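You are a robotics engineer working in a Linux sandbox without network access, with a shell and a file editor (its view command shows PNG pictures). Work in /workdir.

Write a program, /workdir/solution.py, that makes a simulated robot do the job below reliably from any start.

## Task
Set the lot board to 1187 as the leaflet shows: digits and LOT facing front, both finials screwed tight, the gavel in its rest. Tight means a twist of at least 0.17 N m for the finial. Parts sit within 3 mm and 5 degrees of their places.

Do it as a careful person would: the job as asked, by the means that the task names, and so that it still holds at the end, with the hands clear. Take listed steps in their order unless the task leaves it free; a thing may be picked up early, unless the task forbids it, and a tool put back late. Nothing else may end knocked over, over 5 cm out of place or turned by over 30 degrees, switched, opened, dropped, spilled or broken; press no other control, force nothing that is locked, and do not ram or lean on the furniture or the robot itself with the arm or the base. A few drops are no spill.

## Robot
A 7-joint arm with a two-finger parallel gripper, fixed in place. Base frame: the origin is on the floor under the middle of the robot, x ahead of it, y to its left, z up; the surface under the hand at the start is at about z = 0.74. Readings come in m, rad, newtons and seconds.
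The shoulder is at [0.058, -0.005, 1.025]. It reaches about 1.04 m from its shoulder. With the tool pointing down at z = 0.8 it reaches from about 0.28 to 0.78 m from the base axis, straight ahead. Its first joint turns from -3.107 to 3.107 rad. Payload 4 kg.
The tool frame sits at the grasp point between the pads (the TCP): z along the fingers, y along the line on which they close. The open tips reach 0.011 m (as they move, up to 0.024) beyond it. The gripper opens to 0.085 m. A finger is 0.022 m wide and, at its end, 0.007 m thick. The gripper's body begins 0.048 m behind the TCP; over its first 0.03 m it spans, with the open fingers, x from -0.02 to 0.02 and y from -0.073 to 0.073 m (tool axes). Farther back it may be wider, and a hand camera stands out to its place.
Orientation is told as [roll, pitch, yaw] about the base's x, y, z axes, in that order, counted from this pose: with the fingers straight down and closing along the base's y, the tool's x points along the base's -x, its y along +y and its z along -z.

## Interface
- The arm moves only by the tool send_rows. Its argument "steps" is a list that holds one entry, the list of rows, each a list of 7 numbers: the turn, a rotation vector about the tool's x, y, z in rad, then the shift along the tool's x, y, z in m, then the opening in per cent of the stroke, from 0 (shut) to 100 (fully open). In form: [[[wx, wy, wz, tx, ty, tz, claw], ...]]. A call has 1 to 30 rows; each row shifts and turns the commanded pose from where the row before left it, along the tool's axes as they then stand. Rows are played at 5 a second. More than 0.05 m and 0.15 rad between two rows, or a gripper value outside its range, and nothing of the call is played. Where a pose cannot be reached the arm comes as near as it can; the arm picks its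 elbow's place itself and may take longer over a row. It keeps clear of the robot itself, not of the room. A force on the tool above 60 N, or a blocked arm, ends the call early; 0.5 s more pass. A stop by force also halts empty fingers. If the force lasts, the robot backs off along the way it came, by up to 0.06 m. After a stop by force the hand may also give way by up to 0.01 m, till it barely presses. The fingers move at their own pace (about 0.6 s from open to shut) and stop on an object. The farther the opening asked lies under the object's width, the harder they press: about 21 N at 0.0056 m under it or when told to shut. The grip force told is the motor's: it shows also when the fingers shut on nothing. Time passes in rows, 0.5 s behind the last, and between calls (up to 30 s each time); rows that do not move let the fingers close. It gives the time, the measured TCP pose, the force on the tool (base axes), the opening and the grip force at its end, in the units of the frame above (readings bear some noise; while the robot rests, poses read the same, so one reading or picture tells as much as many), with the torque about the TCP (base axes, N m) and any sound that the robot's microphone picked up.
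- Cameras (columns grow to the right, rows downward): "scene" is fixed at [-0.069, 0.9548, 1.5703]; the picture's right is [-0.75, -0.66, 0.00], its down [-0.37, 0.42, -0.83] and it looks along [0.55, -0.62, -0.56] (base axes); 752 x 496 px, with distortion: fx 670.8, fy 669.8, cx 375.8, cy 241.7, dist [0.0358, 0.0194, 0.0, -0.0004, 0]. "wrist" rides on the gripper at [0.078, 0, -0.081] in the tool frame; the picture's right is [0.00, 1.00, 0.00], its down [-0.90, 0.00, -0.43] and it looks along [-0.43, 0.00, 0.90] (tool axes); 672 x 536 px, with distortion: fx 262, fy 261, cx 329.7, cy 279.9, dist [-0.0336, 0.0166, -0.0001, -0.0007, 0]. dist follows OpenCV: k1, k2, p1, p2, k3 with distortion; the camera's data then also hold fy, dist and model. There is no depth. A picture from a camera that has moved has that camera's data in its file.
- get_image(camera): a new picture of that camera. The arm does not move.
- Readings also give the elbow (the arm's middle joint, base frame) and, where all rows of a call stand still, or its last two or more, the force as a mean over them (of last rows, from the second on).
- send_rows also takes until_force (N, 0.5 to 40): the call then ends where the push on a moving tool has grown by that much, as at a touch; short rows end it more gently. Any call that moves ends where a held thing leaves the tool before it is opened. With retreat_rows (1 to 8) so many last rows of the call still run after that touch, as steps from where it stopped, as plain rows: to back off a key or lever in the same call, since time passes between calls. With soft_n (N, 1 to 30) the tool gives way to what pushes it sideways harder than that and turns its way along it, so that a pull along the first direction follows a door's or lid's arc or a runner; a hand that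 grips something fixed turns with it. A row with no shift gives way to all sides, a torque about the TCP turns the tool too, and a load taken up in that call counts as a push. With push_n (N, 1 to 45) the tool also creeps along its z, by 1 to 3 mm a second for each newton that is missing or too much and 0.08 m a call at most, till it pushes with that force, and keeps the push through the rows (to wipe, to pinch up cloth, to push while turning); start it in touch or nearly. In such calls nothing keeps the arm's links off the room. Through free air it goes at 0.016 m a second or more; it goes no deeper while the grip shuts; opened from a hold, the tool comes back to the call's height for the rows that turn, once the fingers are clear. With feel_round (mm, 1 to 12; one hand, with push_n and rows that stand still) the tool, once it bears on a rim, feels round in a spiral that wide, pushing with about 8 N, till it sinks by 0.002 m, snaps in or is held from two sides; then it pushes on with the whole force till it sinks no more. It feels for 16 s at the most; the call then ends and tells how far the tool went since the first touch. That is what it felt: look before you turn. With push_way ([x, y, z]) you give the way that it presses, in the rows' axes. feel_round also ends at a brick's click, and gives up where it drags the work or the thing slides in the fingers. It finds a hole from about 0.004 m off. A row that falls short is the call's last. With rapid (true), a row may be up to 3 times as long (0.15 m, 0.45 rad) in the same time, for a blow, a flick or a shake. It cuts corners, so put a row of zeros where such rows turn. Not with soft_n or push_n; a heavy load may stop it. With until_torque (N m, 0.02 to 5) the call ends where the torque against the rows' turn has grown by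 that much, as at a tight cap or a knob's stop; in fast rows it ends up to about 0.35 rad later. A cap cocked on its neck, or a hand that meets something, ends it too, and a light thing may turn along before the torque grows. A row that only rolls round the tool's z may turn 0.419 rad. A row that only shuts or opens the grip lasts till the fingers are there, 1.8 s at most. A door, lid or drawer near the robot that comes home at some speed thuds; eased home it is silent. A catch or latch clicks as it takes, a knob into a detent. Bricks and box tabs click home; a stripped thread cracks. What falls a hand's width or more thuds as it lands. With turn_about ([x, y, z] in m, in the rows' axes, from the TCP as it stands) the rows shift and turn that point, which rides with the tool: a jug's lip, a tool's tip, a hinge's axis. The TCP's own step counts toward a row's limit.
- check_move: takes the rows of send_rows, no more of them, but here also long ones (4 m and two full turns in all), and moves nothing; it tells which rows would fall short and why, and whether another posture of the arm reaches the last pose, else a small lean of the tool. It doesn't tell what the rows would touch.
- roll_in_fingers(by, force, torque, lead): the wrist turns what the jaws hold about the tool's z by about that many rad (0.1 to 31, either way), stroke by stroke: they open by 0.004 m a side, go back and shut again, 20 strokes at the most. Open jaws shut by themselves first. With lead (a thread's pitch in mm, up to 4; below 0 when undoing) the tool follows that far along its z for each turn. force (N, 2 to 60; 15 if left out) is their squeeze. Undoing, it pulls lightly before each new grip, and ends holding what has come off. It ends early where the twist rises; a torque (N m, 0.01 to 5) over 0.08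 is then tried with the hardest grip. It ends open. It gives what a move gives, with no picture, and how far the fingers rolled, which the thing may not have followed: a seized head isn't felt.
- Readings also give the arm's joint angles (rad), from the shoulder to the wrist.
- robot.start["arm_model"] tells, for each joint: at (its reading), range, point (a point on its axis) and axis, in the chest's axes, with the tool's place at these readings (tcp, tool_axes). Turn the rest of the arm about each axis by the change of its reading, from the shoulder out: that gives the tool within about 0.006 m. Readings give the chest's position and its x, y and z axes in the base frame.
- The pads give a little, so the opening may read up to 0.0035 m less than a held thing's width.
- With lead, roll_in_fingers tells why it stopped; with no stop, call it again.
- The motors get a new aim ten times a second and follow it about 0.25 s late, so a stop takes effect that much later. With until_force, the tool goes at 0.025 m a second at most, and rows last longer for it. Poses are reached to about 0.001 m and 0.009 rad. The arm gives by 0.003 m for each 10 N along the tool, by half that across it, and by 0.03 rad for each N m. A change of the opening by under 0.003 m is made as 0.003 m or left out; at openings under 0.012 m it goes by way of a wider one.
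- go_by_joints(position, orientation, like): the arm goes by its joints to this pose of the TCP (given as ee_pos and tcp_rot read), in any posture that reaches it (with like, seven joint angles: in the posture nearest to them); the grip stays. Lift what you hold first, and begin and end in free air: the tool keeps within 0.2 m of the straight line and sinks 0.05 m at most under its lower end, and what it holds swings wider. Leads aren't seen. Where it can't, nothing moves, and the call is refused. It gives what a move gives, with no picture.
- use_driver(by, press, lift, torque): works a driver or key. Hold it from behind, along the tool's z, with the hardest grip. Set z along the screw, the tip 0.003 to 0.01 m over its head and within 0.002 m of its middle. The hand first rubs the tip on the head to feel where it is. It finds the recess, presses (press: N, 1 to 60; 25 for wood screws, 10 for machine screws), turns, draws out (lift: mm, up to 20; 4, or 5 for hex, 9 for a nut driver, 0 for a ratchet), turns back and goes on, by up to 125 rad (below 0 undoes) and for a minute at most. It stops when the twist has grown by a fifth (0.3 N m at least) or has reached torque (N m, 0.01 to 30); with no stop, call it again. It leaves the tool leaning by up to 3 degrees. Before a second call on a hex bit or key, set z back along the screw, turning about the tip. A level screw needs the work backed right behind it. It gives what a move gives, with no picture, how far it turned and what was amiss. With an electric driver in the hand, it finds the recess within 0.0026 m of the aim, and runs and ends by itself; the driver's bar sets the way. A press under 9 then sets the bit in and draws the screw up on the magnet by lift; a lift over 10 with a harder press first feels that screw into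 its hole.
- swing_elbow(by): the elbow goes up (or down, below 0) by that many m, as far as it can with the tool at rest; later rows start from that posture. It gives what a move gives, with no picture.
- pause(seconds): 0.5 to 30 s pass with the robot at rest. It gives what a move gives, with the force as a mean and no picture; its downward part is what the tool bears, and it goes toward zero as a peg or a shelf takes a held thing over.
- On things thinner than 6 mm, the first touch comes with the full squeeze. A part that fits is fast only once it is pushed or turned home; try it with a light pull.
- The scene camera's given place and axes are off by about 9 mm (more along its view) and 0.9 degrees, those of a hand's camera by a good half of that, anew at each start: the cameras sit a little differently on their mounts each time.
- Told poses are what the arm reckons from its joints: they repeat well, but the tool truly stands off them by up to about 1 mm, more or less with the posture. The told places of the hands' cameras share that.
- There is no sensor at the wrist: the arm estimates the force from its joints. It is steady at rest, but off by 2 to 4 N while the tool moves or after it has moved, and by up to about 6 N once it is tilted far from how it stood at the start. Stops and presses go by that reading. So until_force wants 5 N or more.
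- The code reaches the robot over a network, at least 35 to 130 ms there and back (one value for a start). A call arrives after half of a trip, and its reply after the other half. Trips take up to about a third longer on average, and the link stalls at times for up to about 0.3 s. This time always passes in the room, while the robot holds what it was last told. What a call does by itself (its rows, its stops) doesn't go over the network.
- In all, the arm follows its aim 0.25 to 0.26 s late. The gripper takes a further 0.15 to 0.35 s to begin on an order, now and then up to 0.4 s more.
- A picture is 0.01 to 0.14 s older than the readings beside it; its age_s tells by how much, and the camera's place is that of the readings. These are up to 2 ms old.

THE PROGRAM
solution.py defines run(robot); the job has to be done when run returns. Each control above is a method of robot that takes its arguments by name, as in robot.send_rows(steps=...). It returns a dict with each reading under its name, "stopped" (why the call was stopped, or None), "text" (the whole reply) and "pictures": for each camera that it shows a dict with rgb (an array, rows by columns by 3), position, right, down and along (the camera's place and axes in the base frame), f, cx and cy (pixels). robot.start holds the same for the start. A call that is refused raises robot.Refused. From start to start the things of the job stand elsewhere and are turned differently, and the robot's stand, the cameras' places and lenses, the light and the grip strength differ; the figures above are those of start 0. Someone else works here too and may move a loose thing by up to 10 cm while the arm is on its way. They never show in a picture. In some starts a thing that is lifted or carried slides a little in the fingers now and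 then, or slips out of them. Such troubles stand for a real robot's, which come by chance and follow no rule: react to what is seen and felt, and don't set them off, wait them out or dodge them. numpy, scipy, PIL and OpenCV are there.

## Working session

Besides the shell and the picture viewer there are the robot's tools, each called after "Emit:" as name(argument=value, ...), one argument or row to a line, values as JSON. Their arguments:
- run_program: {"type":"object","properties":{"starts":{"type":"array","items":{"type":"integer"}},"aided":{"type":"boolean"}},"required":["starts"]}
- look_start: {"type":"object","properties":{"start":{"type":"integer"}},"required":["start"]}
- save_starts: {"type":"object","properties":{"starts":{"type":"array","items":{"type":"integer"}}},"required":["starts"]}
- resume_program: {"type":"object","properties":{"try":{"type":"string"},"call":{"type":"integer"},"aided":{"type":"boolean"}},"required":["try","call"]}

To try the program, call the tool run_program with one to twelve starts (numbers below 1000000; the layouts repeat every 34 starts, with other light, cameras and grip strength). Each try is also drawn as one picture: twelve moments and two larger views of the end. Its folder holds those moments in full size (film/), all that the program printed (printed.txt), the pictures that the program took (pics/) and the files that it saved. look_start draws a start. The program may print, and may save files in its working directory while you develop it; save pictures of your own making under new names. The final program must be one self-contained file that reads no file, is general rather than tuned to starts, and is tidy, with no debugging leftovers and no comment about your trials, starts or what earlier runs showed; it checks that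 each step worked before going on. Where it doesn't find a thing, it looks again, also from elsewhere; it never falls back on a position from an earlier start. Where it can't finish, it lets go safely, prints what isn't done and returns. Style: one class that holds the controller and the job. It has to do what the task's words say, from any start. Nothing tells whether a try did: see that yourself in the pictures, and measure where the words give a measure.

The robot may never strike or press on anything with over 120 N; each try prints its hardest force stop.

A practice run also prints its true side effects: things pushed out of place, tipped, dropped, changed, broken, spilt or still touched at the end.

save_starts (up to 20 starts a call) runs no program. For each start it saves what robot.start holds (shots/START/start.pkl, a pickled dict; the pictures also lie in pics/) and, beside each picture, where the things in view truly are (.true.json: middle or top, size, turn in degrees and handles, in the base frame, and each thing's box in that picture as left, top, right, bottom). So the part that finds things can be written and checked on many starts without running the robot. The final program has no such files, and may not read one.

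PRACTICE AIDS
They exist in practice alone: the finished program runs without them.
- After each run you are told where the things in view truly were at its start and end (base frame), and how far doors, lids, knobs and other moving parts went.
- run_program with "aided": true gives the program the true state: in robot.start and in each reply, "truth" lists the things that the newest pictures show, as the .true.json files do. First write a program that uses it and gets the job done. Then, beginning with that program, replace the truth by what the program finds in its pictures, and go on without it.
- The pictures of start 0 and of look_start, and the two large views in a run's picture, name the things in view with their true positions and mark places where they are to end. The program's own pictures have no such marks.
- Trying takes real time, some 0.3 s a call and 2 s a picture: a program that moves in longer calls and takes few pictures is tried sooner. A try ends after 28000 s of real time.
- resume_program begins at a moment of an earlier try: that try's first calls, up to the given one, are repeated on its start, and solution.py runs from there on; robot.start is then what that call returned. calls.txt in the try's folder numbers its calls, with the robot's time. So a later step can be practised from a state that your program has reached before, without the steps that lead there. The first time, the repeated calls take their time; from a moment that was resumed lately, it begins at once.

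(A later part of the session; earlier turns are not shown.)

```bash
cd /workdir && sed -n 1,330p src/e_job.py
```

```text
# The job.

TWIST, LEAST_TWIST = 0.3, 0.185
THREAD, PITCH = 0.006, 0.001
PATIENCE = 9
HOME = np.array([0.48, 0.1, 1.09, -np.pi / 2, 0, 0])
HOME_JOINTS = [0.25, 0.3, 0, 1.4, 0, 1.45, 1.35]
SURVEYS = [
    [(0.43, 0.35), (0.43, 0.8), (0.6, 0.85), (0.6, 0.55), (0.6, 0.2), (0.6, -0.15), (0.6, -0.5), (0.43, -0.55), (0.43, -0.1)],
    [(0.43, 0.15), (0.43, 0.6), (0.55, 0.95), (0.61, 0.7), (0.61, 0.38), (0.61, 0.03), (0.61, -0.3), (0.55, -0.7), (0.43, -0.3)],
]
BOARD_SLACK = np.array([0.003, 0.003, 0.0007, 1e-5, 1e-5, 0.01])
SEAT_SLACK = np.array([0.0004, 0.0004, 0.006, 0.01, 0.01, 0.01])
GRIP_CHANGES = [  # The slack, and the slides and tilts to start from: first the likely, then the rare.
    (np.array([0.0005, 0.001, 0.0008, 0.01, 0.005, 0.01]), (0, 0.003, 0.006, 0.009, 0.012, 0.016), (0,)),
    (np.array([0.003, 0.0003, 0.003, 0.005, 0.1, 0.02]), (0, 0.008), (0, 0.07, -0.07, 0.15, -0.15, 0.3, -0.3)),
]
CAMERA_SLACK = np.array([0.004, 0.004, 0.007, 0.008, 0.008, 0.008])
LAST_LOOK = 0.055
HOVER = 0.02


class Setback(Exception):
    """Something went otherwise than planned, so the job takes stock before it goes on."""


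def task(name, kind, seat, entry, engaged, play=4, digit=None):
    """One part's step: its seat on the board, the height over the seat at which it meets its
    guides, the height under which it may be let go, and how far off it may seem at the end (mm)."""
    return Record(name=name, kind=kind, digit=digit, seat=frame(np.array(seat) * MM), entry=entry * MM,
                  engaged=engaged * MM, play=play * MM, done=False, tried=[], rounds=0)


class LotBoardJob:
    """Moves the arm, keeps track of the things on the table and works through the leaflet."""

    def __init__(self, robot):
        self.robot = robot
        self.reading = robot.start
        self.stance = stance_of(self.tool())
        self.opening = 0.085
        self.mounts = []
        self.fault = np.eye(4)
        self.things = []
        self.last_seen = {}
        self.board = None
        self.held = None
        self.caution = 1.0
        self.steps = [task(f"tile {k + 1} of {NUMBER}", "tile", (ROW, y, 59), 40, 12, digit=digit)
                      for k, (y, digit) in enumerate(zip(SLOTS, NUMBER))]
        self.steps.append(task("header rail", "rail", (ROW, 0, 110), 41, 8))
        self.steps += [task(f"{side} finial", "finial", (ROW, y, 138), 5, 2.2)
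                       for side, y in zip(("left", "right"), STUDS)]
        self.steps.append(task("gavel", "gavel", (-28.2, 85, 41.4), 13, 11, play=2.3))

    # Moving.

    def tool(self):
        turn = Rotation.from_euler("xyz", self.reading["tcp_rot"]).as_rotvec()
        return frame(self.reading["ee_pos"], turn) @ DOWN

    def move(self, goal, step=0.04, turn=0.12, **stops):
        """Goes straight to a stance and tells whether it got there."""
        way = between(self.stance, goal, step, turn)
        poses = [pose_of(stance) for stance in way]
        rows = [[*map(float, turn_of(change)), *map(float, change[:3, 3]), self.opening / 0.085 * 100]
                for change in (inverse(a) @ b for a, b in zip(poses, poses[1:]))]
        for first in range(0, len(rows), 30):
            self.reading = self.robot.send_rows(steps=[rows[first:first + 30]], **stops)
            self.stance = way[min(first + 30, len(rows))]
            reached = stance_of(self.tool(), self.stance[3])
            off, twisted = length((reached - self.stance).reshape(2, 3))
            if self.reading["stopped"] or off > 0.002 or twisted > 0.015:
                self.stance = reached
            self.check_grip()
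            if self.reading["stopped"] or off > 0.008 or twisted > 0.06:
                return False
        return True

    def go(self, pose, **how):
        return self.move(stance_of(pose, self.stance[3]), **how)

    def set_fingers(self, opening):
        if opening != self.opening:
            self.opening = opening
            self.reading = self.robot.send_rows(steps=[[[0, 0, 0, 0, 0, 0, opening / 0.085 * 100]]])

    def check_grip(self):
        if self.held and self.reading["gripper_width"] < self.held.width - 0.004:
            self.held = None
            raise Setback("the part slipped out of the fingers")

    def go_home(self):
        """Brings the arm over the table in its usual posture, elbow up."""
        if self.stance[2] < 1.0:
            self.move(self.raised(self.stance, 0.24))
        self.reading = self.robot.go_by_joints(position=HOME[:3].tolist(), orientation=[0, 0, HOME[3]], like=HOME_JOINTS)
        self.stance = stance_of(self.tool())

    def mind_elbow(self):
        """The elbow wanders sideways as the arm works; this brings it up again."""
        tool = self.tool()
        sideways = np.cross(Z, tool[:3, 3] - WRIST * tool[:3, 2] - SHOULDER)
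        if abs((self.reading["elbow"] - SHOULDER) @ sideways) > 0.07 * length(sideways):
            self.reading = self.robot.swing_elbow(by=0.2)

    # Planning moves.

    def others(self, item=None):
        return [other for other in self.things if other is not item]

    def body(self, tool, opening=None):
        """Points on the hand and on what it holds, with the distance that each should keep."""
        points, margin = hand_skin(round(opening or self.reading["gripper_width"], 3))
        if self.held and opening is None:
            extra = carry(self.held.grip, part_skin(self.held.part.kind))
            points, margin = np.vstack([points, extra]), np.append(margin, np.full(len(extra), 0.004))
        return carry(tool, points), margin * self.caution

    def room(self, tool, opening=None, apart_from=None):
        """What the hand has to spare at a pose, beyond its margins."""
        points, margin = self.body(tool, opening)
        return (clearance(points, self.others(apart_from)) - margin).min()

    def raised(self, stance, height):
        """The stance lifted till all is this high over the table, and drawn in or out to stay in reach."""
        stance = stance.copy()
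        stance[2] += max(0, TABLE + height - self.body(pose_of(stance))[0][:, 2].min())
        for _ in range(30):
            arm = posture(pose_of(stance))
            stance[:2] *= 0.985 if arm.stretch > 0.722 else 1.02 if arm.lean < 0.18 else 1
        return stance

    def routes(self, goal):
        start = self.stance
        if length(goal[:2] - start[:2]) < 0.05 and length(goal[3:] - start[3:]) < 0.3:
            yield [goal]
        for height in (0.06, 0.09, 0.12, 0.15, 0.19, 0.24, 0.3):
            yield [self.raised(start, height), self.raised(goal, height), goal]
        for height in (0.19, 0.3):
            first, last = self.raised(start, height), self.raised(goal, height)
            front = [np.r_[0.47, stance[1] * 0.6, stance[2], stance[3], 0, 0] for stance in (first, last)]
            yield [first, *(self.raised(stance, height) for stance in front), last, goal]

    def travel(self, pose):
        """Takes the hand to a pose by a way that is in reach and clear of all known things."""
        self.mind_elbow()
        goal = stance_of(pose)
        ends = [(end[:2, 3], min(self.room(end), 0.004) - 0.002) for end in (pose_of(self.stance), pose)]

        def is_clear(stance):
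            tool = pose_of(stance)
            needed = min(0.012, *(spare + 0.12 * length(place - stance[:2]) for place, spare in ends))
            return in_reach(tool, -0.005) and self.room(tool) >= needed

        for route in self.routes(goal):
            legs = [leg for leg in zip([self.stance, *route], route) if abs(leg[0] - leg[1]).max() > 1e-4]
            if all(is_clear(stance) for leg in legs for stance in between(*leg, 0.015, 0.08)[1:]):
                if not all(self.move(end, step=0.03 if self.held else 0.04) for _, end in legs):
                    raise Setback("the arm was stopped on its way")
                return
        raise Setback("there is no clear way for the hand")

    # Looking.

    def look(self):
        picture = self.robot.get_image(camera="wrist")["pictures"]["wrist"]
        mount = inverse(self.tool()) @ camera_pose(picture)
        self.mounts.append([*mount[:3, 3], *turn_of(mount)])
        mount = frame(*np.median(self.mounts, 0).reshape(2, 3))
        return make_view(picture, mount, self.fault, self.reading["gripper_width"])

    def viewpoint(self, target, way, yaws, distances):
        """A pose from which the camera, lying that way from the target, has it in plain view."""
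        mount = frame(*np.median(self.mounts, 0).reshape(2, 3))
        outward = np.cross(target * (1, 1, 0), Z)[:2] / length(target[:2])
        for distance, lean, yaw in itertools.product(distances, (0, 0.3, 0.55), yaws):
            tool = pose_of(np.r_[0, 0, 0, yaw, lean * outward])
            tool[:3, 3] = target + distance * way - carry(tool, mount[:3, 3])
            across, down, _ = (seen := carry(inverse(tool @ mount), target)) / seen[2]
            if abs(across) < 0.75 and -0.75 < down < 0.02 and in_reach(tool, 0.004) and self.room(tool) > 0.012:
                return tool
        return None

    def look_around(self, part, count):
        """Pictures of a part from close by and from different sides, its front first."""
        target, views, used = part.pose[:3, 3], [], []
        front = np.arctan2(-part.pose[1, 0], -part.pose[0, 0]) if part.kind in ("tile", "rail") else np.pi
        for slope, bearing in itertools.product((0.55, 0.3, 0.1), front + np.array([0, 3.1, 1, -1, 2, -2])):
            way = direction(slope, bearing)
            line = target + np.outer(np.arange(0.03, 0.2, 0.004), way)
            if len(views) < count and all(way @ other < 0.94 for other in used) \
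                    and clearance(line, self.others(part)).min() > 0.008:
                tool = self.viewpoint(target, way, (-1.57, -0.9, -2.3), (0.2, 0.25, 0.31))
                if tool is not None:
                    self.travel(tool)
                    views.append(self.look())
                    used.append(way)
        return views

    def survey(self, round_):
        views = []
        for radius, bearing in SURVEYS[round_ % 2]:
            place = SHOULDER + radius * direction(QUARTER, bearing) + Z * 0.06
            self.travel(pose_of(np.r_[place, bearing - QUARTER * (1 + round_ % 3 / 2), 0, 0]))
            views.append(self.look())
        return views

    def calibrate(self, views):
        """Finds the camera's true place on the hand from pictures of the board."""
        middle = carry(self.board.pose, (0.01, 0, 0.04))
        self.fault = self.fault @ fit(self.board, views, [], ON_TABLE, 12, camera_slack=CAMERA_SLACK)
        self.things += search("leaflet", views, self.things)
        for yaw in (-0.45, -1.57, -2.6, -3.7, -4.7):
            way = np.array([-0.2 * np.cos(yaw) - 0.1, -0.2 * np.sin(yaw), 1])
            tool = self.viewpoint(middle, way / length(way), (yaw,), (0.27, 0.32))
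            if tool is not None:
                self.travel(tool)
                views.append(self.look())
        self.fault = self.fault @ fit(self.board, views, self.others(self.board), ON_TABLE, 5, camera_slack=CAMERA_SLACK)

    def refit_board(self, views, others):
        trust, pose = best_fit("board", [self.board.pose], views, others, BOARD_SLACK, 5)
        if trust < 0.3:
            raise Setback("the board is not where it was")
        self.place_board(pose)

    def place_board(self, pose):
        self.board.pose = pose
        for item in self.things:
            if item.seat is not None:
                item.pose = pose @ item.seat

    def forget(self, item):
        """Strikes a thing from the known ones, with the piece of holder that it stood in."""
        self.last_seen[item.kind] = item.pose
        self.things = [other for other in self.things if length(other.pose[:3, 3] - item.pose[:3, 3]) > 0.005]

    def take_stock(self, round_):
        """Surveys the table, forgets what is no longer there and searches for what is missing."""
        self.set_fingers(0.085)
        views = self.survey(round_)
        for item in [item for item in self.things if item.kind in STOCK and item.seat is None]:
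            trust, pose = best_fit(item.kind, [item.pose], views, self.others(item), ON_TABLE, 4)
            if trust < 0.35:
                self.forget(item)
            elif item is self.board:
                self.place_board(pose)
        if not any(item is self.board for item in self.things):
            found = search("board", views, [item for item in self.things if item.kind == "leaflet"])
            if not found:
                raise Setback("the board is not to be seen")
            first_time, self.board = self.board is None, found[0]
            self.things.append(self.board)
            self.place_board(self.board.pose)
            if first_time:
                self.calibrate(views)
        step = next(step for step in self.steps if not step.done)
        for kind in STOCK:
            hints = [self.board.pose @ step.seat] if kind == step.kind else []
            hints += [self.last_seen.pop(kind)] if kind in self.last_seen else []
            found = search(kind, views, self.things, hints)
            self.things += found
            for item in found:
                self.read(item, views)

    def read(self, part, views):
        if part.kind == "tile":
            read_tile(part, views, self.others(part))
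        elif part.kind == "rail":
            read_rail(part, views, self.others(part))

    def study(self, part):
        """Makes sure from close by how a part lies and which way it faces."""
        views, others, poses = self.look_around(part, 2), self.others(part), [part.pose]
        if part.kind == "finial" and part.pose[2, 3] < TABLE + 0.04:
            floor = 0.024 * (part.pose[2, 3] > TABLE + 0.025)
            centre = carry(part.pose, Z * 0.005) * (1, 1, 0)
            poses += [frame(centre) @ resting("finial", 0 * X, floor)]
            poses += [frame(centre, Z * k * np.pi / 4) @ frame(Y * 0.005) @ resting("finial", turn, floor)
                      for k in range(8) for turn in (QUARTER * X, ON_ITS_HEAD)]
        trust, pose = best_fit(part.kind, poses, views, others, ON_TABLE, 8)
        free_trust, free_pose = best_fit(part.kind, [pose, shifted(pose, -Z * 0.008)], views, others, ANY_WAY, 8)
        if free_trust > trust + 0.06:
            trust, pose = free_trust, free_pose
        if trust < 0.35:
            self.forget(part)
            raise Setback(f"the {part.kind} is not where it was")
        part.pose, part.views = pose, views
        self.read(part, views)

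    def fits(self, part, step):
        """Whether a part is known to be right for a step, and which way it faces."""
        return part.digit == step.digit and (part.kind != "rail" or part.clarity > 0.2)

    def choose(self, step):
        """The part for a step, seen afresh. That may be one that has fallen on its face."""
        seat = (self.board.pose @ step.seat)[:3, 3]
        loose = [item for item in self.things if item.kind == step.kind and item.seat is None]
        loose.sort(key=lambda item: (item.digit != step.digit, item.clarity * (item.digit != step.digit),
                                     length(item.pose[:3, 3] - seat) > 0.02, length(item.pose[:2, 3])))
        for part in loose:
            self.study(part)
            if self.fits(part, step) or part.digit is None and not holder_under(part.kind, part.pose):
                return part
        raise Setback(f"the {step.name} is not to be seen")

    def is_home(self, part, step):
        """Whether a part sits in a step's seat; a finial need only be on its stud."""
        for pose in likenesses(part.kind, part.pose):
            off = inverse(self.board.pose @ step.seat) @ pose
            if part.kind == "finial":
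                return length(off[:2, 3]) < 0.005 and off[2, 3] < 0.005
            if length(off[:3, 3]) < step.play and length(turn_of(off)) < 0.06:
                return True
        return False

    # Planning grasps.

    def can_work(self, tool, width, gap, part):
        """Whether the hand can come to a pose, close there, and leave again."""
        return all(in_reach(pose, 0.003) for pose in (tool, backed(tool, LAST_LOOK), shifted(tool, Z * 0.04))) \
            and all(self.room(pose, opening, part) >= 0 for pose, opening in (
                (tool, width), (tool, width + gap), (backed(tool, 0.025), width + gap),
                (backed(tool, LAST_LOOK), width + gap), (shifted(tool, Z * 0.03), width)))

    def free_spots(self, part):
        """Places on the table in front of the robot that lie well apart, the roomiest first."""
```

```bash
cd /workdir && sed -n 331,640p src/e_job.py
```

```text
        spots = np.array(list(itertools.product(np.arange(0.38, 0.63, 0.03), np.arange(-0.34, 0.4, 0.04))))
        taken = np.vstack([carry(item.pose, part_skin(item.kind)[::7])[:, :2] for item in self.others(part)])
        space = np.array([length(taken - spot).min() for spot in spots])
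        chosen = []
        for spot in spots[np.argsort(0.15 * length(spots - (0.46, 0)) - space.clip(None, 0.13))]:
            if len(chosen) < 12 and all(length(spot - other) > 0.055 for other in chosen):
                chosen.append(spot)
        return chosen

    def find_rest(self, part, turn, way):
        """A pose at which the part, turned like this and held this way, can be put down and is
        easily taken again."""
        def is_free(pose):
            shadow = carry(pose, part_skin(part.kind)) * (1, 1, 0) + Z * (TABLE + 0.022)
            return self.can_work(pose @ way.tool, way.width, 0.01, part) and clearance(shadow, self.others(part)).min() > 0.02

        def outlook(pose):
            return next((plan.way.cost for plan in self.holds(part, pose, [0.018])), 20)

        rest = resting(part.kind, turn)
        points, margin = self.body(rest @ way.tool, way.width + 0.01)
        if (rest @ way.tool)[2, 2] > -0.5 or (clearance(points, []) < margin).any():
            return None
        options = [Record(pose=pose, cost=0.25 * rank + awkwardness(pose @ way.tool))
                   for rank, spot in enumerate(self.free_spots(part))
                   for pose in (frame((*spot, 0), Z * k * np.pi / 6) @ rest for k in range(12))]
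        free = (option for option in sorted(options, key=lambda option: option.cost) if is_free(option.pose))
        best = min(itertools.islice(free, 25), key=lambda option: option.cost + outlook(option.pose), default=None)
        return best and best.pose

    def holds(self, part, pose, gaps, tried=(), ways=GRASPS):
        """The ways to take the part at this pose, each with the gap to leave between it and the
        open fingers; the easiest and least tried first."""
        options = [(way, like) for way in ways[part.kind] for like in likenesses(part.kind, pose)
                   if (like @ way.tool)[2, 2] < -0.45]
        options.sort(key=lambda option: option[0].cost + awkwardness(option[1] @ option[0].tool)
                     + 0.4 * sum(way is option[0] for way in tried))
        return (Record(way=way, pose=like, gap=gap, seat=None, rest=None) for gap in gaps for way, like in options
                if way.width + gap <= 0.085 and self.can_work(like @ way.tool, way.width, gap, part))

    def plan_to_seat(self, part, step, gaps):
        """A way to take the part by which it can be put into its seat."""
        seats = [seat for seat in self.holds(part, self.board.pose @ step.seat, [0.01])
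                 if (seat.pose @ seat.way.tool)[2, 2] < -0.82
                 and in_reach(shifted(seat.pose @ seat.way.tool, Z * (step.entry + 0.004 + HOVER)))]
        for plan in self.holds(part, part.pose, gaps, step.tried):
            for seat in seats:
                if seat.way is plan.way and self.fits(part, step):
                    plan.seat = inverse(self.board.pose) @ seat.pose
                    return plan
        return None

    def plan_to_rest(self, part, step, gaps, ways=GRASPS):
        """A way to take the part and a place on the table where it can then be taken better."""
        plans = list(itertools.islice(self.holds(part, part.pose, gaps, step.tried, ways), 60))
        upright, halfway = STAGES[part.kind]
        tries = [(plan, turn) for turns in (*zip(upright), halfway) for plan in plans for turn in turns]
        tries += [(plan, attitude(plan.pose, squared)) for squared in (True, False) for plan in plans]
        for plan, turn in tries:
            plan.rest = self.find_rest(part, turn, plan.way)
            if plan.rest is not None:
                return plan
        return None

    def plan(self, part, step):
        """Wide margins round the hand come before narrow ones, unless they have been tried."""
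        wide, narrow = (0.018, 0.01), (0.01, 0.007)
        detours = [(1.0, self.plan_to_rest, [wide]), (0.5, self.plan_to_seat, [narrow])]
        for self.caution, planner, how in [
                (1.0, self.plan_to_seat, [wide]), *detours[::-1 if step.tried else 1], (0.5, self.plan_to_rest, [narrow]),
                *((caution, self.plan_to_rest, [narrow, ODD_GRASPS]) for caution in (1.0, 0.5, 0.2))]:
            plan = planner(part, step, *how)
            if plan:
                return plan
        raise Setback(f"there is no way to take the {step.name}")

    # Handling parts.

    def pick(self, part, plan):
        way, part.pose = plan.way, plan.pose
        self.set_fingers(way.width + plan.gap)
        self.travel(backed(part.pose @ way.tool, LAST_LOOK))
        view, others = self.look(), self.others(part)
        trust, pose = best_fit(part.kind, [part.pose], [view], others, ON_TABLE * 0.3, 10)
        if trust < 0.35 or length(pose[:3, 3] - part.pose[:3, 3]) > 0.006:
            self.forget(part)
            raise Setback(f"the {part.kind} has moved")
        part.pose = best_fit(part.kind, [part.pose], [view, *part.views], others, ON_TABLE * 0.3, 3)[1]
        tool = part.pose @ way.tool
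        self.go(backed(tool, 0.035))
        if not self.go(tool, step=0.004, until_force=9):
            self.go(backed(tool, LAST_LOOK), step=0.01)
            raise Setback(f"the fingers met something beside the {part.kind}")
        self.set_fingers(0)
        self.things = self.others(part)
        if abs(self.reading["gripper_width"] - way.width) > 0.004:
            self.let_go(way.width + plan.gap)
            raise Setback(f"the fingers missed the {part.kind}")
        self.held = Record(part=part, width=way.width, grip=inverse(way.tool), taken=inverse(self.tool()) @ part.pose)
        if not self.go(shifted(tool, Z * 0.04), step=0.005, until_force=20):
            self.go(tool, step=0.005, until_force=30)
            self.let_go(way.width + plan.gap)
            raise Setback(f"the {part.kind} is stuck")

    def measure_grip(self, view):
        """Finds how the part sits in the fingers: it may have slid or swung since it was taken."""
        tool, part = view.hand.pose, self.held.part
        across = np.cross(tool[:3, 1], Z) / length(np.cross(tool[:3, 1], Z))
        axes, results = np.column_stack([across, tool[:3, 1], np.cross(across, tool[:3, 1])]), []
        for slack, slides, tilts in GRIP_CHANGES:
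            for slide, tilt in itertools.product(slides, tilts):
                trial = thing(part.kind, shifted(tool @ frame(turn=Y * tilt) @ self.held.taken, -Z * slide))
                fit(trial, [view], self.things, slack, 8, axes)
                results.append((belief(trial, [view], self.things) - 6 * slide - 40 * slack[0], trial.pose))
            trust, pose = max(results, key=lambda result: result[0])
            if trust > 0.45:
                break
        if trust < 0.2:
            raise Setback(f"the {part.kind} can't be made out in the fingers")
        part.pose, self.held.grip = pose, inverse(tool) @ pose

    def let_go(self, opening):
        """Opens the fingers and draws them back along their length."""
        self.held = None
        self.set_fingers(opening)
        self.go(backed(pose_of(self.stance), LAST_LOOK), step=0.01)

    def put_down(self, rest):
        part, width = self.held.part, self.held.width
        self.travel(shifted(rest, Z * 0.035) @ inverse(self.held.grip))
        try:
            self.measure_grip(self.look())
        except Setback as setback:
            print(f"Putting it down by touch: {setback}.")
        tool = rest @ inverse(self.held.grip)
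        self.go(shifted(tool, Z * 0.012), step=0.01, until_force=9)
        self.go(shifted(tool, -Z * 0.0005), step=0.0015, until_force=6)
        self.let_go(width + 0.012)
        part.pose = rest
        self.things.append(part)

    def line_up(self, step, seat):
        """Brings the held part right over its seat, a little above its guides."""
        part = self.held.part
        for _ in range(3):
            view = self.look()
            self.measure_grip(view)
            self.refit_board([view], [part, *self.others(self.board)])
            aim = shifted(self.board.pose @ seat, Z * (step.entry + 0.004)) @ inverse(self.held.grip)
            if self.room(aim, self.held.width) < -0.004:
                raise Setback(f"the {step.name} sits askew in the fingers")
            if length(turn_of(inverse(aim) @ view.hand.pose)) < 0.04:
                break
            self.go(shifted(aim, Z * HOVER), step=0.008, turn=0.05, until_force=9)
        for height in (0.004, 0):
            error = stance_of(shifted(aim, Z * height), self.stance[3]) - stance_of(self.tool(), self.stance[3])
            self.move(self.stance + error, step=0.006, turn=0.05, until_force=9)

    def feel_in(self):
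        """Lets the held part, which bears on a rim, feel round for the way in."""
        self.reading = self.robot.send_rows(steps=[[[0] * 7] * 3], push_n=7, feel_round=3,
                                            push_way=(-self.tool()[2, :3]).tolist())
        self.stance = stance_of(self.tool(), self.stance[3])
        self.check_grip()

    def insert(self, step, seat):
        """Lowers the held part into its seat and lets it go."""
        def is_in():
            return (self.tool() @ self.held.grip)[2, 3] - (self.board.pose @ seat)[2, 3] < step.engaged

        self.travel(shifted(self.board.pose @ seat, Z * (step.entry + 0.004 + HOVER)) @ inverse(self.held.grip))
        for _ in range(3):
            self.line_up(step, seat)
            top = self.stance[2] + HOVER
            down = self.stance - np.r_[Z * (step.entry + 0.004), 0, 0, 0]
            if not (self.move(down, step=0.001 if step.entry < 0.02 else 0.002, until_force=8) and is_in()):
                self.feel_in()
            if is_in():
                return self.let_go(self.held.width + 0.012)
            self.move(np.r_[self.stance[:2], top, self.stance[3:]], step=0.005)
        raise Setback(f"the {step.name} won't go in")

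    def inspect(self, step, part, seat):
        """Looks at a part that should be in its seat, and from more sides if it seems not to be."""
        views = [self.look()]
        self.things.append(part)
        part.pose = self.board.pose @ seat
        self.refit_board(views, self.others(self.board))
        slack = ANY_WAY / 2 if part.kind == "gavel" else SEAT_SLACK
        for more in (0, 2) if part.kind != "gavel" else (2,):
            views += self.look_around(part, more)
            starts = [shifted(self.board.pose @ seat, Z * step.entry * share) for share in (0, 0.25, 0.5)]
            trust, part.pose = best_fit(part.kind, starts, views, self.others(part), slack, 6)
            if trust > 0.3 and self.is_home(part, step):
                return
        self.forget(part)
        raise Setback(f"the {step.name} is not in its seat")

    def tighten(self, step, part):
        """Screws a finial down from where it sits on its stud."""
        def height():
            return part.pose[2, 3] - (self.board.pose @ seat)[2, 3]

        way, seat = GRASPS["finial"][0], shifted(step.seat, -Z * THREAD)
        left = np.clip(height(), 0, THREAD)
        tool = shifted(self.board.pose @ seat, Z * left) @ way.tool
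        self.set_fingers(way.width + 0.012)
        self.travel(backed(tool, 0.035))
        if not self.go(tool, step=0.004, until_force=9):
            self.go(backed(tool, LAST_LOOK), step=0.01)
            raise Setback(f"the fingers met something beside the {step.name}")
        tight = self.screw(2 * np.pi * (left / PITCH + 0.7))
        self.let_go(way.width + 0.016)
        self.travel(backed(tool, LAST_LOOK))
        self.things = self.others(part)
        self.inspect(step, part, seat)
        if not tight or height() > THREAD / 2:
            raise Setback(f"the {step.name} is not tight")

    def screw(self, angle):
        """Runs a finial down with a light grip and pulls it tight; tells whether it took the twist.
        Fingers too weak for the full twist slip round it, and then it has to bear the least one."""
        for _ in range(6):
            if angle > 1:
                self.roll(min(angle, 20), 15, LEAST_TWIST)
                angle = 0 if self.reading["stopped"] else angle - self.reading["fingers rolled"]
        return self.roll(4, 60, TWIST) or self.roll(1, 60, LEAST_TWIST)

    def roll(self, angle, grip, twist):
        self.reading = self.robot.roll_in_fingers(by=float(angle), force=grip, torque=twist, lead=PITCH / MM)
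        self.stance, self.opening = stance_of(self.tool()), self.reading["gripper_width"]
        return "torque asked for" in self.reading["text"]

    def bring(self, step):
        """Gets a step's part into its seat, by way of the table if it must be taken anew."""
        for _ in range(5):
            part = self.choose(step)
            if self.fits(part, step) and self.is_home(part, step):
                return part
            plan = self.plan(part, step)
            step.tried.append(plan.way)
            self.pick(part, plan)
            if plan.seat is not None:
                self.insert(step, plan.seat)
                self.inspect(step, part, plan.seat)
                return part
            self.put_down(plan.rest)
        raise Setback(f"the {step.name} can't be taken the right way")

    def carry_out(self, step):
        part = self.bring(step)
        if step.kind == "finial":
            self.tighten(step, part)
        part.seat, step.done = inverse(self.board.pose) @ part.pose, True

    def free_hand(self):
        """Puts down what the hand still holds: upright if it can, else as it hangs, and if there
        is no way to a free place, on what is right under it."""
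        if self.held:
            part, way = self.held.part, Record(tool=inverse(self.held.grip), width=self.held.width)
            for turn in (*STAGES[part.kind][0], attitude(self.tool() @ self.held.grip)):
                rest = self.find_rest(part, turn, way)
                if rest is not None and (self.attempt(self.put_down, rest) or not self.held):
                    return
            self.move(self.stance - np.r_[Z * 0.4, 0, 0, 0], step=0.005, until_force=6)
            self.let_go(self.held.width + 0.012)

    def attempt(self, action, *arguments):
        """Runs an action and tells whether it went through."""
        try:
            action(*arguments)
        except (Setback, self.robot.Refused) as setback:
            print(f"Setback: {setback}.")
            return False
        return True

    def work(self, round_):
        self.free_hand()
        if round_ % 3 == 0:
            self.go_home()
        self.take_stock(round_)
        for step in self.steps:
            if not step.done:
                self.carry_out(step)
                print(f"Done: {step.name}.")

    def run(self):
        for round_ in itertools.count():
            step = next((step for step in self.steps if not step.done), None)
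            if step is None or step.rounds >= PATIENCE:
                break
            step.rounds += 1
            self.attempt(self.work, round_)
        self.attempt(self.free_hand)
        self.attempt(self.go_home)
        for step in self.steps:
            if not step.done:
                print(f"Not done: {step.name}.")


def run(robot):
    LotBoardJob(robot).run()
```

```bash
cd /workdir && cat dev/tail.py dev/sab.py dev/fake.py dev/t_fall.py; sed -n 1,60p dev/lab.py; ls runs | tail -30
```

```text
import pickle as _pk, time as _tm, traceback as _tb, sys as _sys
np.set_printoptions(precision=2, suppress=True, linewidth=200)
_LOG = open("log.txt", "w", buffering=1)
def _log(*a): print(*a, file=_LOG)
def _six(T): return np.r_[T[:3, 3] * 1000, np.degrees(turn_of(T))].round(1)
class _Rec:
    def __init__(s, robot):
        s.r = robot; s.start = robot.start; s.Refused = robot.Refused; s.n = 0; s.truth = None
        s.f = open("replies.pkl", "wb"); _pk.dump({k: v for k, v in robot.start.items() if k != "truth"}, s.f)
    def __getattr__(s, name):
        def call(**k):
            try: r = getattr(s.r, name)(**k)
            except s.Refused as e:
                _log("REFUSED", name, e); _pk.dump((name, str(e)), s.f); raise
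            s.n += 1
            d = dict(r)
            if name == "get_image":
                d["pictures"] = {c: dict(p, rgb=cv2.imencode(".png", p["rgb"])[1]) for c, p in r["pictures"].items()}
                s.truth = r.get("truth")
            _pk.dump((name, d), s.f); s.f.flush()
            known = ('time', 'ee_pos', 'tcp_rot', 'ft_force', 'moment', 'gripper_width', 'finger_force', 'joint', 'elbow', 'chest', 'truth', 'mean f', 'taken', 'pictures')
            x = ' | '.join(l for l in r['text'].split('\n') if not l.startswith(known))
            if name != "get_image" and (x or name != "send_rows"): _log("   #%d" % s.n, name, x[:260], r.get("ft_force"), r.get("moment"), r.get("gripper_width"))
            r = dict(r); r.pop("truth", None)
            return r
        return call
_best_fit = best_fit
_ROBOT = None
def _err(kind, p):
    T = [u for u in (_ROBOT.truth or []) if kind in u["name"] and "holder" not in u["name"]]
    if not T or kind == "leaflet": return ""
    c = carry(p, {"finial": (0, 0, .009), "gavel": (0, -.0905, 0), "board": (0, 0, .068)}.get(kind, (0, 0, 0)))
    u = min(T, key=lambda u: length(c - u["centre"])); return "ERR %s yaw %s tilt %s" % (((c - u["centre"]) * 1000).round(1), u["yaw"], u["tilt"])
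def best_fit(kind, poses, views, others, slack, reach):
    t, p = _best_fit(kind, poses, views, others, slack, reach)
    who = _sys._getframe(1).f_code.co_name
    if who not in ("search", "take_stock") and (who != "measure_grip" or t > 0.4):
        tr = _err(kind, p)
        _log("      fit #%d %s %s %.2f" % (_ROBOT.n, who, kind, t), _six(p), "d", _six(inverse(poses[0]) @ p), tr)
    return t, p
def _wrap(name, show):
    f = getattr(LotBoardJob, name)
    def g(self, *a, **k):
        try: r = f(self, *a, **k)
        except Setback as e:
            if not getattr(e, "seen", 0): _log("SETBACK #%d in" % _ROBOT.n, name, e); e.seen = 1
            raise
        show(self, r, *a, **k); return r
    setattr(LotBoardJob, name, g)
def _move(s, r, goal, **k):
    if "until_force" in k or not r: _log("      move #%d" % _ROBOT.n, r, (goal[:3] * 1000).round(1), "err", ((stance_of(s.tool(), goal[3]) - goal) * 1000).round(1), s.reading["ft_force"], s.reading["gripper_width"])
_wrap("move", _move)
_wrap("take_stock", lambda s, r, *a: [_log("  stock #%d" % _ROBOT.n, t.kind, t.digit, round(t.clarity, 2), _six(t.pose)) for t in s.things if t.kind != "holder" and t.seat is None])
_wrap("calibrate", lambda s, r, v: _log("calibrated", len(v), _six(s.fault), _six(s.board.pose)))
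_wrap("study", lambda s, r, p: _log("  studied #%d" % _ROBOT.n, p.kind, p.digit, round(p.clarity, 2), _six(p.pose)))
_wrap("plan", lambda s, r, p, st: _log("  plan", st.name, "grasp", (r.way.tool[:3, 3] * 1000).round(0), r.way.tool[:3, 2], "gap", r.gap, "at", stance_of(r.pose @ r.way.tool), "to", "seat" if r.rest is None else "rest", stance_of((s.board.pose @ r.seat if r.rest is None else r.rest) @ r.way.tool)))
_wrap("pick", lambda s, r, *a: _log("  picked #%d" % _ROBOT.n, s.reading["gripper_width"], s.reading["finger_force"]))
_wrap("carry_out", lambda s, r, st: _log("DONE #%d" % _ROBOT.n, st.name, "t", s.reading["time"], "real", round(_tm.time() - _T0)))
_wrap("measure_grip", lambda s, r, v: _log("      grip #%d %.2f" % (_ROBOT.n, belief(s.held.part, [v], s.things)), _six(s.held.part.pose), "d", _six(inverse(s.held.taken) @ s.held.grip), _err(s.held.part.kind, s.held.part.pose)))
for _n in ("travel", "choose", "insert", "inspect", "tighten", "put_down", "refit_board", "free_hand", "bring", "work"): _wrap(_n, lambda *a, **k: None)
_T0 = _tm.time()
def run(robot):
    global _ROBOT
    _ROBOT = _Rec(robot)
    try: LotBoardJob(_ROBOT).run()
    except Exception:
        _log(_tb.format_exc()); print(_tb.format_exc()[-300:])


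# Practice only: lets go of a carried part once, to exercise the recovery.
_SAB = np.random.default_rng(int(abs(hash(_T0)) % 1e6))
_LEFT = {"tile": 1, "rail": 1, "finial": 1, "gavel": 1}
_plain_move = LotBoardJob.move
def _sab_move(self, goal, step=0.04, turn=0.12, **stops):
    if self.held and not stops and _LEFT[self.held.part.kind] and length(goal[:3] - self.stance[:3]) > 0.02 \
            and _SAB.random() < (0.15 if self.held.part.kind == "tile" else 0.55):
        _LEFT[self.held.part.kind] -= 1
        _plain_move(self, self.stance + _SAB.random() * (goal - self.stance), step=step, turn=turn)
        _log("TESTDROP #%d" % _ROBOT.n, self.held.part.kind, _six(self.tool() @ self.held.grip))
        self.set_fingers(self.held.width + 0.008); self.set_fingers(0)
    return _plain_move(self, goal, step=step, turn=turn, **stops)
LotBoardJob.move = _sab_move
LotBoardJob.tighten = lambda s, st, p: None
import sys; sys.path.insert(0,'/workdir/dev')
from lab import *
import re,traceback
WORD={'one':'1','three':'3','four':'4','seven':'7','eight':'8'}
def layout(s):
    """true things, completed from runs"""
    T={(t['name'],tuple(t['centre'])):t for t in LAY[s]}; leaf=None
    for d in sorted(glob.glob('/workdir/runs/0[0-9][0-9]_start*')):
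        if int(d.split('start')[1])%34==s and os.path.exists(d+'/log.txt'):
            for l in open(d+'/log.txt'):
                if ' leaflet None' in l and leaf is None and '008_' not in d:
                    a=np.array(re.findall(r'\[(.*?)\]',l)[0].split(),float); leaf=thing('leaflet',frame(a[:3]*MM,np.radians(a[3:])))
    out=[]
    for t in T.values():
        a=from_truth(t)
        if a is None or a.kind=='holder': continue
        if a.kind=='tile': a.digit=WORD[t['name'].split()[1]]; out+=holder_under('tile',a.pose)
        if a.kind=='finial' and t['tilt']>45: a.pose=frame(np.array(t['centre'])*(1,1,0),Z*np.radians(t['yaw']))@resting('finial',QUARTER*X)@frame(-Z*.009)
        if a.kind=='gavel': a.pose=frame(a.pose[:3,3]*(1,1,0),Z*np.radians(t['yaw']+90))@resting('gavel',.055*X)
        a.clarity=1; out.append(a)
    if not any(a.kind=='leaflet' for a in out) and leaf: out.append(leaf)
    return out
class Fake:
    class Refused(Exception): pass
    def __init__(s): s.T=pose_of(np.array([.444,.12,1.03,0,0,0])); s.w=.085; s.rows=0; s.job=None; s.start=s.r(); s.wid=0; s.carry=0
    def r(s,text=''):
        w=s.T[:3,3]-WRIST*s.T[:3,2]
        return dict(ee_pos=s.T[:3,3].copy(),tcp_rot=Rotation.from_matrix((s.T@DOWN)[:3,:3]).as_euler('xyz'),gripper_width=s.w,stopped=None,text=text,elbow=(w+SHOULDER)/2,ft_force=[0,0,0])
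    def send_rows(s,steps,**k):
        for r in steps[0]:
            assert length(np.array(r[:3]))<.15 and length(np.array(r[3:6]))<.05
            s.T=s.T@frame(r[3:6],r[:3]); s.w=r[6]*.00085 or s.wid; s.rows+=1; s.carry+=r[6]==0
            if not in_reach(s.T,-.008): print('   unreachable',stance_of(s.T),posture(s.T))
        return s.r()
    def go_by_joints(s,position,orientation,like): s.T=pose_of(np.r_[position,orientation[2],0,0]); return s.r()
    def roll_in_fingers(s,**k): s.w=.036; return s.r('torque asked for')
class Job(LotBoardJob):
    def look(s):
        s.mounts.append([*MOUNT[:3,3],*turn_of(MOUNT)]); return Record(hand=Record(pose=s.tool()))
    def read(s,p,v):
        if len(v)<2: s.notes.append('%s views %d'%(p.kind,len(v)))
    def pick(s,part,plan):
        s.robot.wid=plan.way.width; a=stance_of(plan.pose@plan.way.tool); b=stance_of((s.board.pose@plan.seat if plan.rest is None else plan.rest)@plan.way.tool)
        s.notes.append('%s%d>%d%s%s'%(part.kind[0],np.degrees(length(a[4:])),np.degrees(length(b[4:])),'R'*(plan.rest is not None),'!'*(plan.gap<.015)+'!!'*(s.caution<1))); super().pick(part,plan)
    def put_down(s,rest):
        p=s.held.part; super().put_down(rest)
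        if p.kind=='finial' and rest[2,2]>.8: p.pose=frame(rest[:3,3]*(1,1,0))@resting('finial',0*X)
    def attempt(s,a,*k):
        try: a(*k)
        except Setback as e: s.notes.append('SETBACK %s @%s'%(e,'/'.join(f.name for f in traceback.extract_tb(e.__traceback__)[-3:]))); return False
        return True
def run1(s,things=None):
    things=things or layout(s)
    kinds=[a.kind for a in things]
    rb=Fake(); J=Job(rb); J.notes=[]
    if 'board' not in kinds: return 'no board'
    J.steps=[st for st in J.steps if any(a.kind==st.kind and a.digit==st.digit for a in things)]
    S.search=lambda kind,v,known,h=(): [a for a in things if (a.kind==kind or kind=='tile' and a.kind=='holder') and not any(a is b for b in known)]
    S.best_fit=lambda kind,poses,*a: (.9,poses[0]); S.fit=lambda *a,**k: np.eye(4); S.PATIENCE=1; S.belief=lambda *a:.9; S.print=lambda *a:None
    t=time.time(); J.run(); return ' '.join(n for n in J.notes if 'views 9' not in n)+' rows %d carry %d %.0fs'%(rb.rows,rb.carry,time.time()-t)+('' if 'leaflet' in kinds else ' (no leaflet)')
if __name__=='__main__':
    for s in map(int,sys.argv[1:]) if sys.argv[1:] else range(34): print(s,run1(s),flush=True)
"""planning coverage for random falls"""
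import sys; sys.path.insert(0,'/workdir/dev')
from fake import *
def settle(kind,T,things,rng):
    """lower a part till it touches, then let it tip to a low centre"""
    pts=part_skin(kind); com=np.array({'gavel':(0,-.03,0),'finial':(0,0,.003)}.get(kind,(0,0,0)))
    def drop(T):
        T=T.copy(); T[2,3]=TABLE+.2
        for _ in range(60):
            g=min((clearance(carry(T,pts),things)).min(),(carry(T,pts)[:,2]-TABLE).min())
            if g<1e-4: break
            T[2,3]-=g
        return T
    T=drop(T); h=carry(T,com)[2]
    for s in np.geomspace(.15,.01,120):
        U=frame(T[:3,3]+np.r_[rng.normal(0,s*.004,2),0],np.r_[rng.normal(0,s,2),0])@shifted(T,-T[:3,3]); U=drop(U); k=carry(U,com)[2]
        if k<h-1e-5: T,h=U,k
    return T
def scene_for(s,k):
    things=layout(s); J=LotBoardJob(Fake()); b=[a for a in things if a.kind=='board']
    if not b: return None
    J.board=b[0]; J.things=things; mine=None
    for i,st in enumerate(J.steps[:k+1]):
        c=[a for a in J.things if a.kind==st.kind and a.digit==st.digit and a.seat is None]
        if not c: return None
        if i<k: c[0].seat=st.seat; c[0].pose=J.board.pose@st.seat
    return J,c[0]
def chain(J,k,p):
    st=J.steps[k]; out=[]; t=time.time(); ok=False
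    for _ in range(5):
        try: pl=J.plan(p,st)
        except Setback as e: out.append('FAIL'); break
        st.tried.append(pl.way); odd=not any(w is pl.way for w in GRASPS[p.kind])
        a=stance_of(pl.pose@pl.way.tool); b=stance_of((J.board.pose@pl.seat if pl.rest is None else pl.rest)@pl.way.tool)
        out.append('%sw%d c%.1f %d>%d%s'%('ODD '*odd,pl.way.width*1000,J.caution,np.degrees(length(a[4:])),np.degrees(length(b[4:])),'' if pl.rest is None else ' R%d'%np.degrees(length(attitude(pl.rest)))))
        if pl.rest is None: ok=True; break
        p.pose=pl.rest
        if st.kind=='finial' and pl.rest[2,2]>.8: p.pose=frame(pl.rest[:3,3]*(1,1,0))@resting('finial',0*X)
        else: p.pose=settle(p.kind,pl.rest,[],np.random.default_rng(0)) if odd or pl.rest[2,3]>0 and abs(pl.rest[2,:3]).max()<.995 else pl.rest
    return ok,' | '.join(out)+' %.0fs'%(time.time()-t)
if __name__=='__main__':
    seed,n=int(sys.argv[1]),int(sys.argv[2]); ks=list(map(int,sys.argv[3].split(',')))
    for i in range(seed,seed+n):
        rng=np.random.default_rng(i); s=rng.integers(34); k=rng.choice(ks); r=scene_for(s,k)
        if not r: continue
        J,p=r; a=p.pose[:3,3]; b=(J.board.pose@J.steps[k].seat)[:3,3]; at=a+(b-a)*rng.uniform(0,1)+rng.normal(0,.03 if p.kind!='rail' else .015,3)
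        turns={'tile':[QUARTER*Y,-QUARTER*Y,QUARTER*Y,-QUARTER*Y,QUARTER*X],'rail':[0*X,0*X,QUARTER*Y,-QUARTER*Y,np.pi*Y],'gavel':[0*X],'finial':[QUARTER*X,ON_ITS_HEAD]}[p.kind]
        yaw=rng.uniform(0,6.28) if p.kind in('tile','finial') else rng.normal(0,.4)+np.pi*rng.integers(2)
        p.pose=settle(p.kind,frame(at,Z*yaw)@frame(turn=turns[rng.integers(len(turns))]),J.others(p),rng); start=six(p.pose).round(0); tilt=np.degrees(length(attitude(p.pose)))
        ok,txt=chain(J,k,p); print('ok ' if ok else 'BAD',i,s,k,p.kind,start[:3],'rel',(start[:2]-J.board.pose[:2,3]*1000).round(0),'tilt %d'%tilt,txt,flush=True)
import sys,pickle,glob,time,json; import numpy as np, cv2
import types
def build(files):
    return ''.join(open('/workdir/src/'+f).read() for f in files)
import os
S=types.ModuleType('S'); exec(compile(build(sorted(f for f in os.listdir('/workdir/src') if f.endswith('.py'))),'core','exec'),S.__dict__)
globals().update({k:v for k,v in S.__dict__.items() if not k.startswith('__')})
np.set_printoptions(precision=2,suppress=True,linewidth=170)
R0=np.diag([-1.,1,-1])
def toolpose(r):
    T=np.eye(4); T[:3,:3]=Rotation.from_euler('xyz',r['tcp_rot']).as_matrix()@R0; T[:3,3]=r['ee_pos']; return T
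def mount_of(s):
    r=pickle.load(open(f'/workdir/shots/{s%34}/start.pkl','rb')); return inverse(toolpose(r))@camera_pose(r['pictures']['wrist'])
MOUNT=frame((.077,0,-.081),np.radians([-19.99,-19.99,88.37]))
def lv(f,fault=np.eye(4),w=None):
    r=pickle.load(open(f,'rb'))
    if w is None: w=r.get('reading',r).get('gripper_width',0.085)
    v=make_view(r['pictures']['wrist'],MOUNT,fault,w); v.truth=r.get('truth'); return v
def overlay(v,items,others=(),k=2,box=None,gam=0.7,hand=False,pad=15):
    P=[]
    for it in items:
        pts,n,t=outline(v,it,[o for o in [*items,*others] if o is not it])
        if len(pts):
            px=project(v,carry(it.pose,pts))[0]; off,cl=find_edges(v,px,n,t,2); P+=[(p,c*(abs(o)<1.2)) for p,c,o in zip(px,cl,off)]
    if box=='auto':
        a=np.array([p for p,c in P]) if P else np.array([[300,250.]]); box=(*np.maximum(a.min(0)-pad,0).astype(int),*np.minimum(a.max(0)+pad,(672,536)).astype(int))
    x0,y0,x1,y1=box or (0,0,672,536)
    if k>50: k=max(1,min(14,k/max(x1-x0,y1-y0)))
    im=cv2.resize((255*(v.rgb[y0:y1,x0:x1,::-1]/255)**gam).astype(np.uint8),None,fx=k,fy=k,interpolation=cv2.INTER_CUBIC)
    f=lambda p:tuple(np.round((p-(x0,y0)+0.5)*k-0.5).astype(int).tolist())
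    for p,c in P: cv2.circle(im,f(p),1,(0,255,0) if c>0.3 else (255,0,255),-1)
    if hand:
        for s in v.hand.solids:
            for e in s.ends:
                q,d=project(v,carry(v.hand.pose,e))
                if d.min()>0.01: cv2.line(im,f(q[0]),f(q[1]),(255,255,0),1)
    return im
def sheet(ims,n,f='/tmp/v/a.jpg'):
    h=max(i.shape[0] for i in ims);w=max(i.shape[1] for i in ims)
    ims=[np.pad(i,((0,h-i.shape[0]+3),(0,w-i.shape[1]+3),(0,0))) for i in ims]
    while len(ims)%n: ims.append(ims[0]*0)
    cv2.imwrite(f,np.vstack([np.hstack(ims[i:i+n]) for i in range(0,len(ims),n)]),[1,90])
def six(T): return np.r_[T[:3,3]*1000,np.degrees(turn_of(T))]
LAY=pickle.load(open('/workdir/dev/layouts.pkl','rb'))
def tr(s,name): return [t for t in LAY[s%34] if name in t['name']]
FLAT=np.array([.02,.02,1e-5,1e-5,1e-5,.2]); CAM=np.array([.004]*3+[.008]*3)
def shapefit(make,par,jobs,sig=None,cam=True,spans=(4,3,2,2),verbose=True):
    """make(par)->list of (points_mm,tint); jobs: list of dict(item,views,others,slack). Camera fault per job."""
    from scipy.optimize import least_squares
    keys=list(par); x0=np.array([par[k] for k in keys],float); x=x0.copy(); sig=np.array([(sig or {}).get(k,3.) for k in keys])
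    for span in spans:
        parts=make(dict(zip(keys,x))); solids=[solid(p,t) for p,t in parts]; M=[]
        for ji,j in enumerate(jobs):
            it=j['item']; it.solids=solids
            for v in j['views']:
                pts,n,t=outline(v,it,j.get('others',[]))
                if not len(pts): continue
                px=project(v,carry(it.pose,pts))[0]; off,cl=find_edges(v,px,n,t,span); q=px+n*off[:,None]
                own=np.argmin([abs((pts@s.planes[:,:3].T+s.planes[:,3]).max(1))+(t!=s.tint) for s in solids],0)
                for k in set(own):
018_start2
019_start2
020_start2
021_start2
022_start11
023_start0
023_start1
023_start20
023_start23
023_start24
023_start25
023_start26
023_start27
023_start29
023_start3
023_start30
023_start31
025_start10
025_start13
025_start17
025_start19
025_start2
025_start21
025_start28
025_start32
025_start33
025_start4
025_start6
025_start8
026_start4
```

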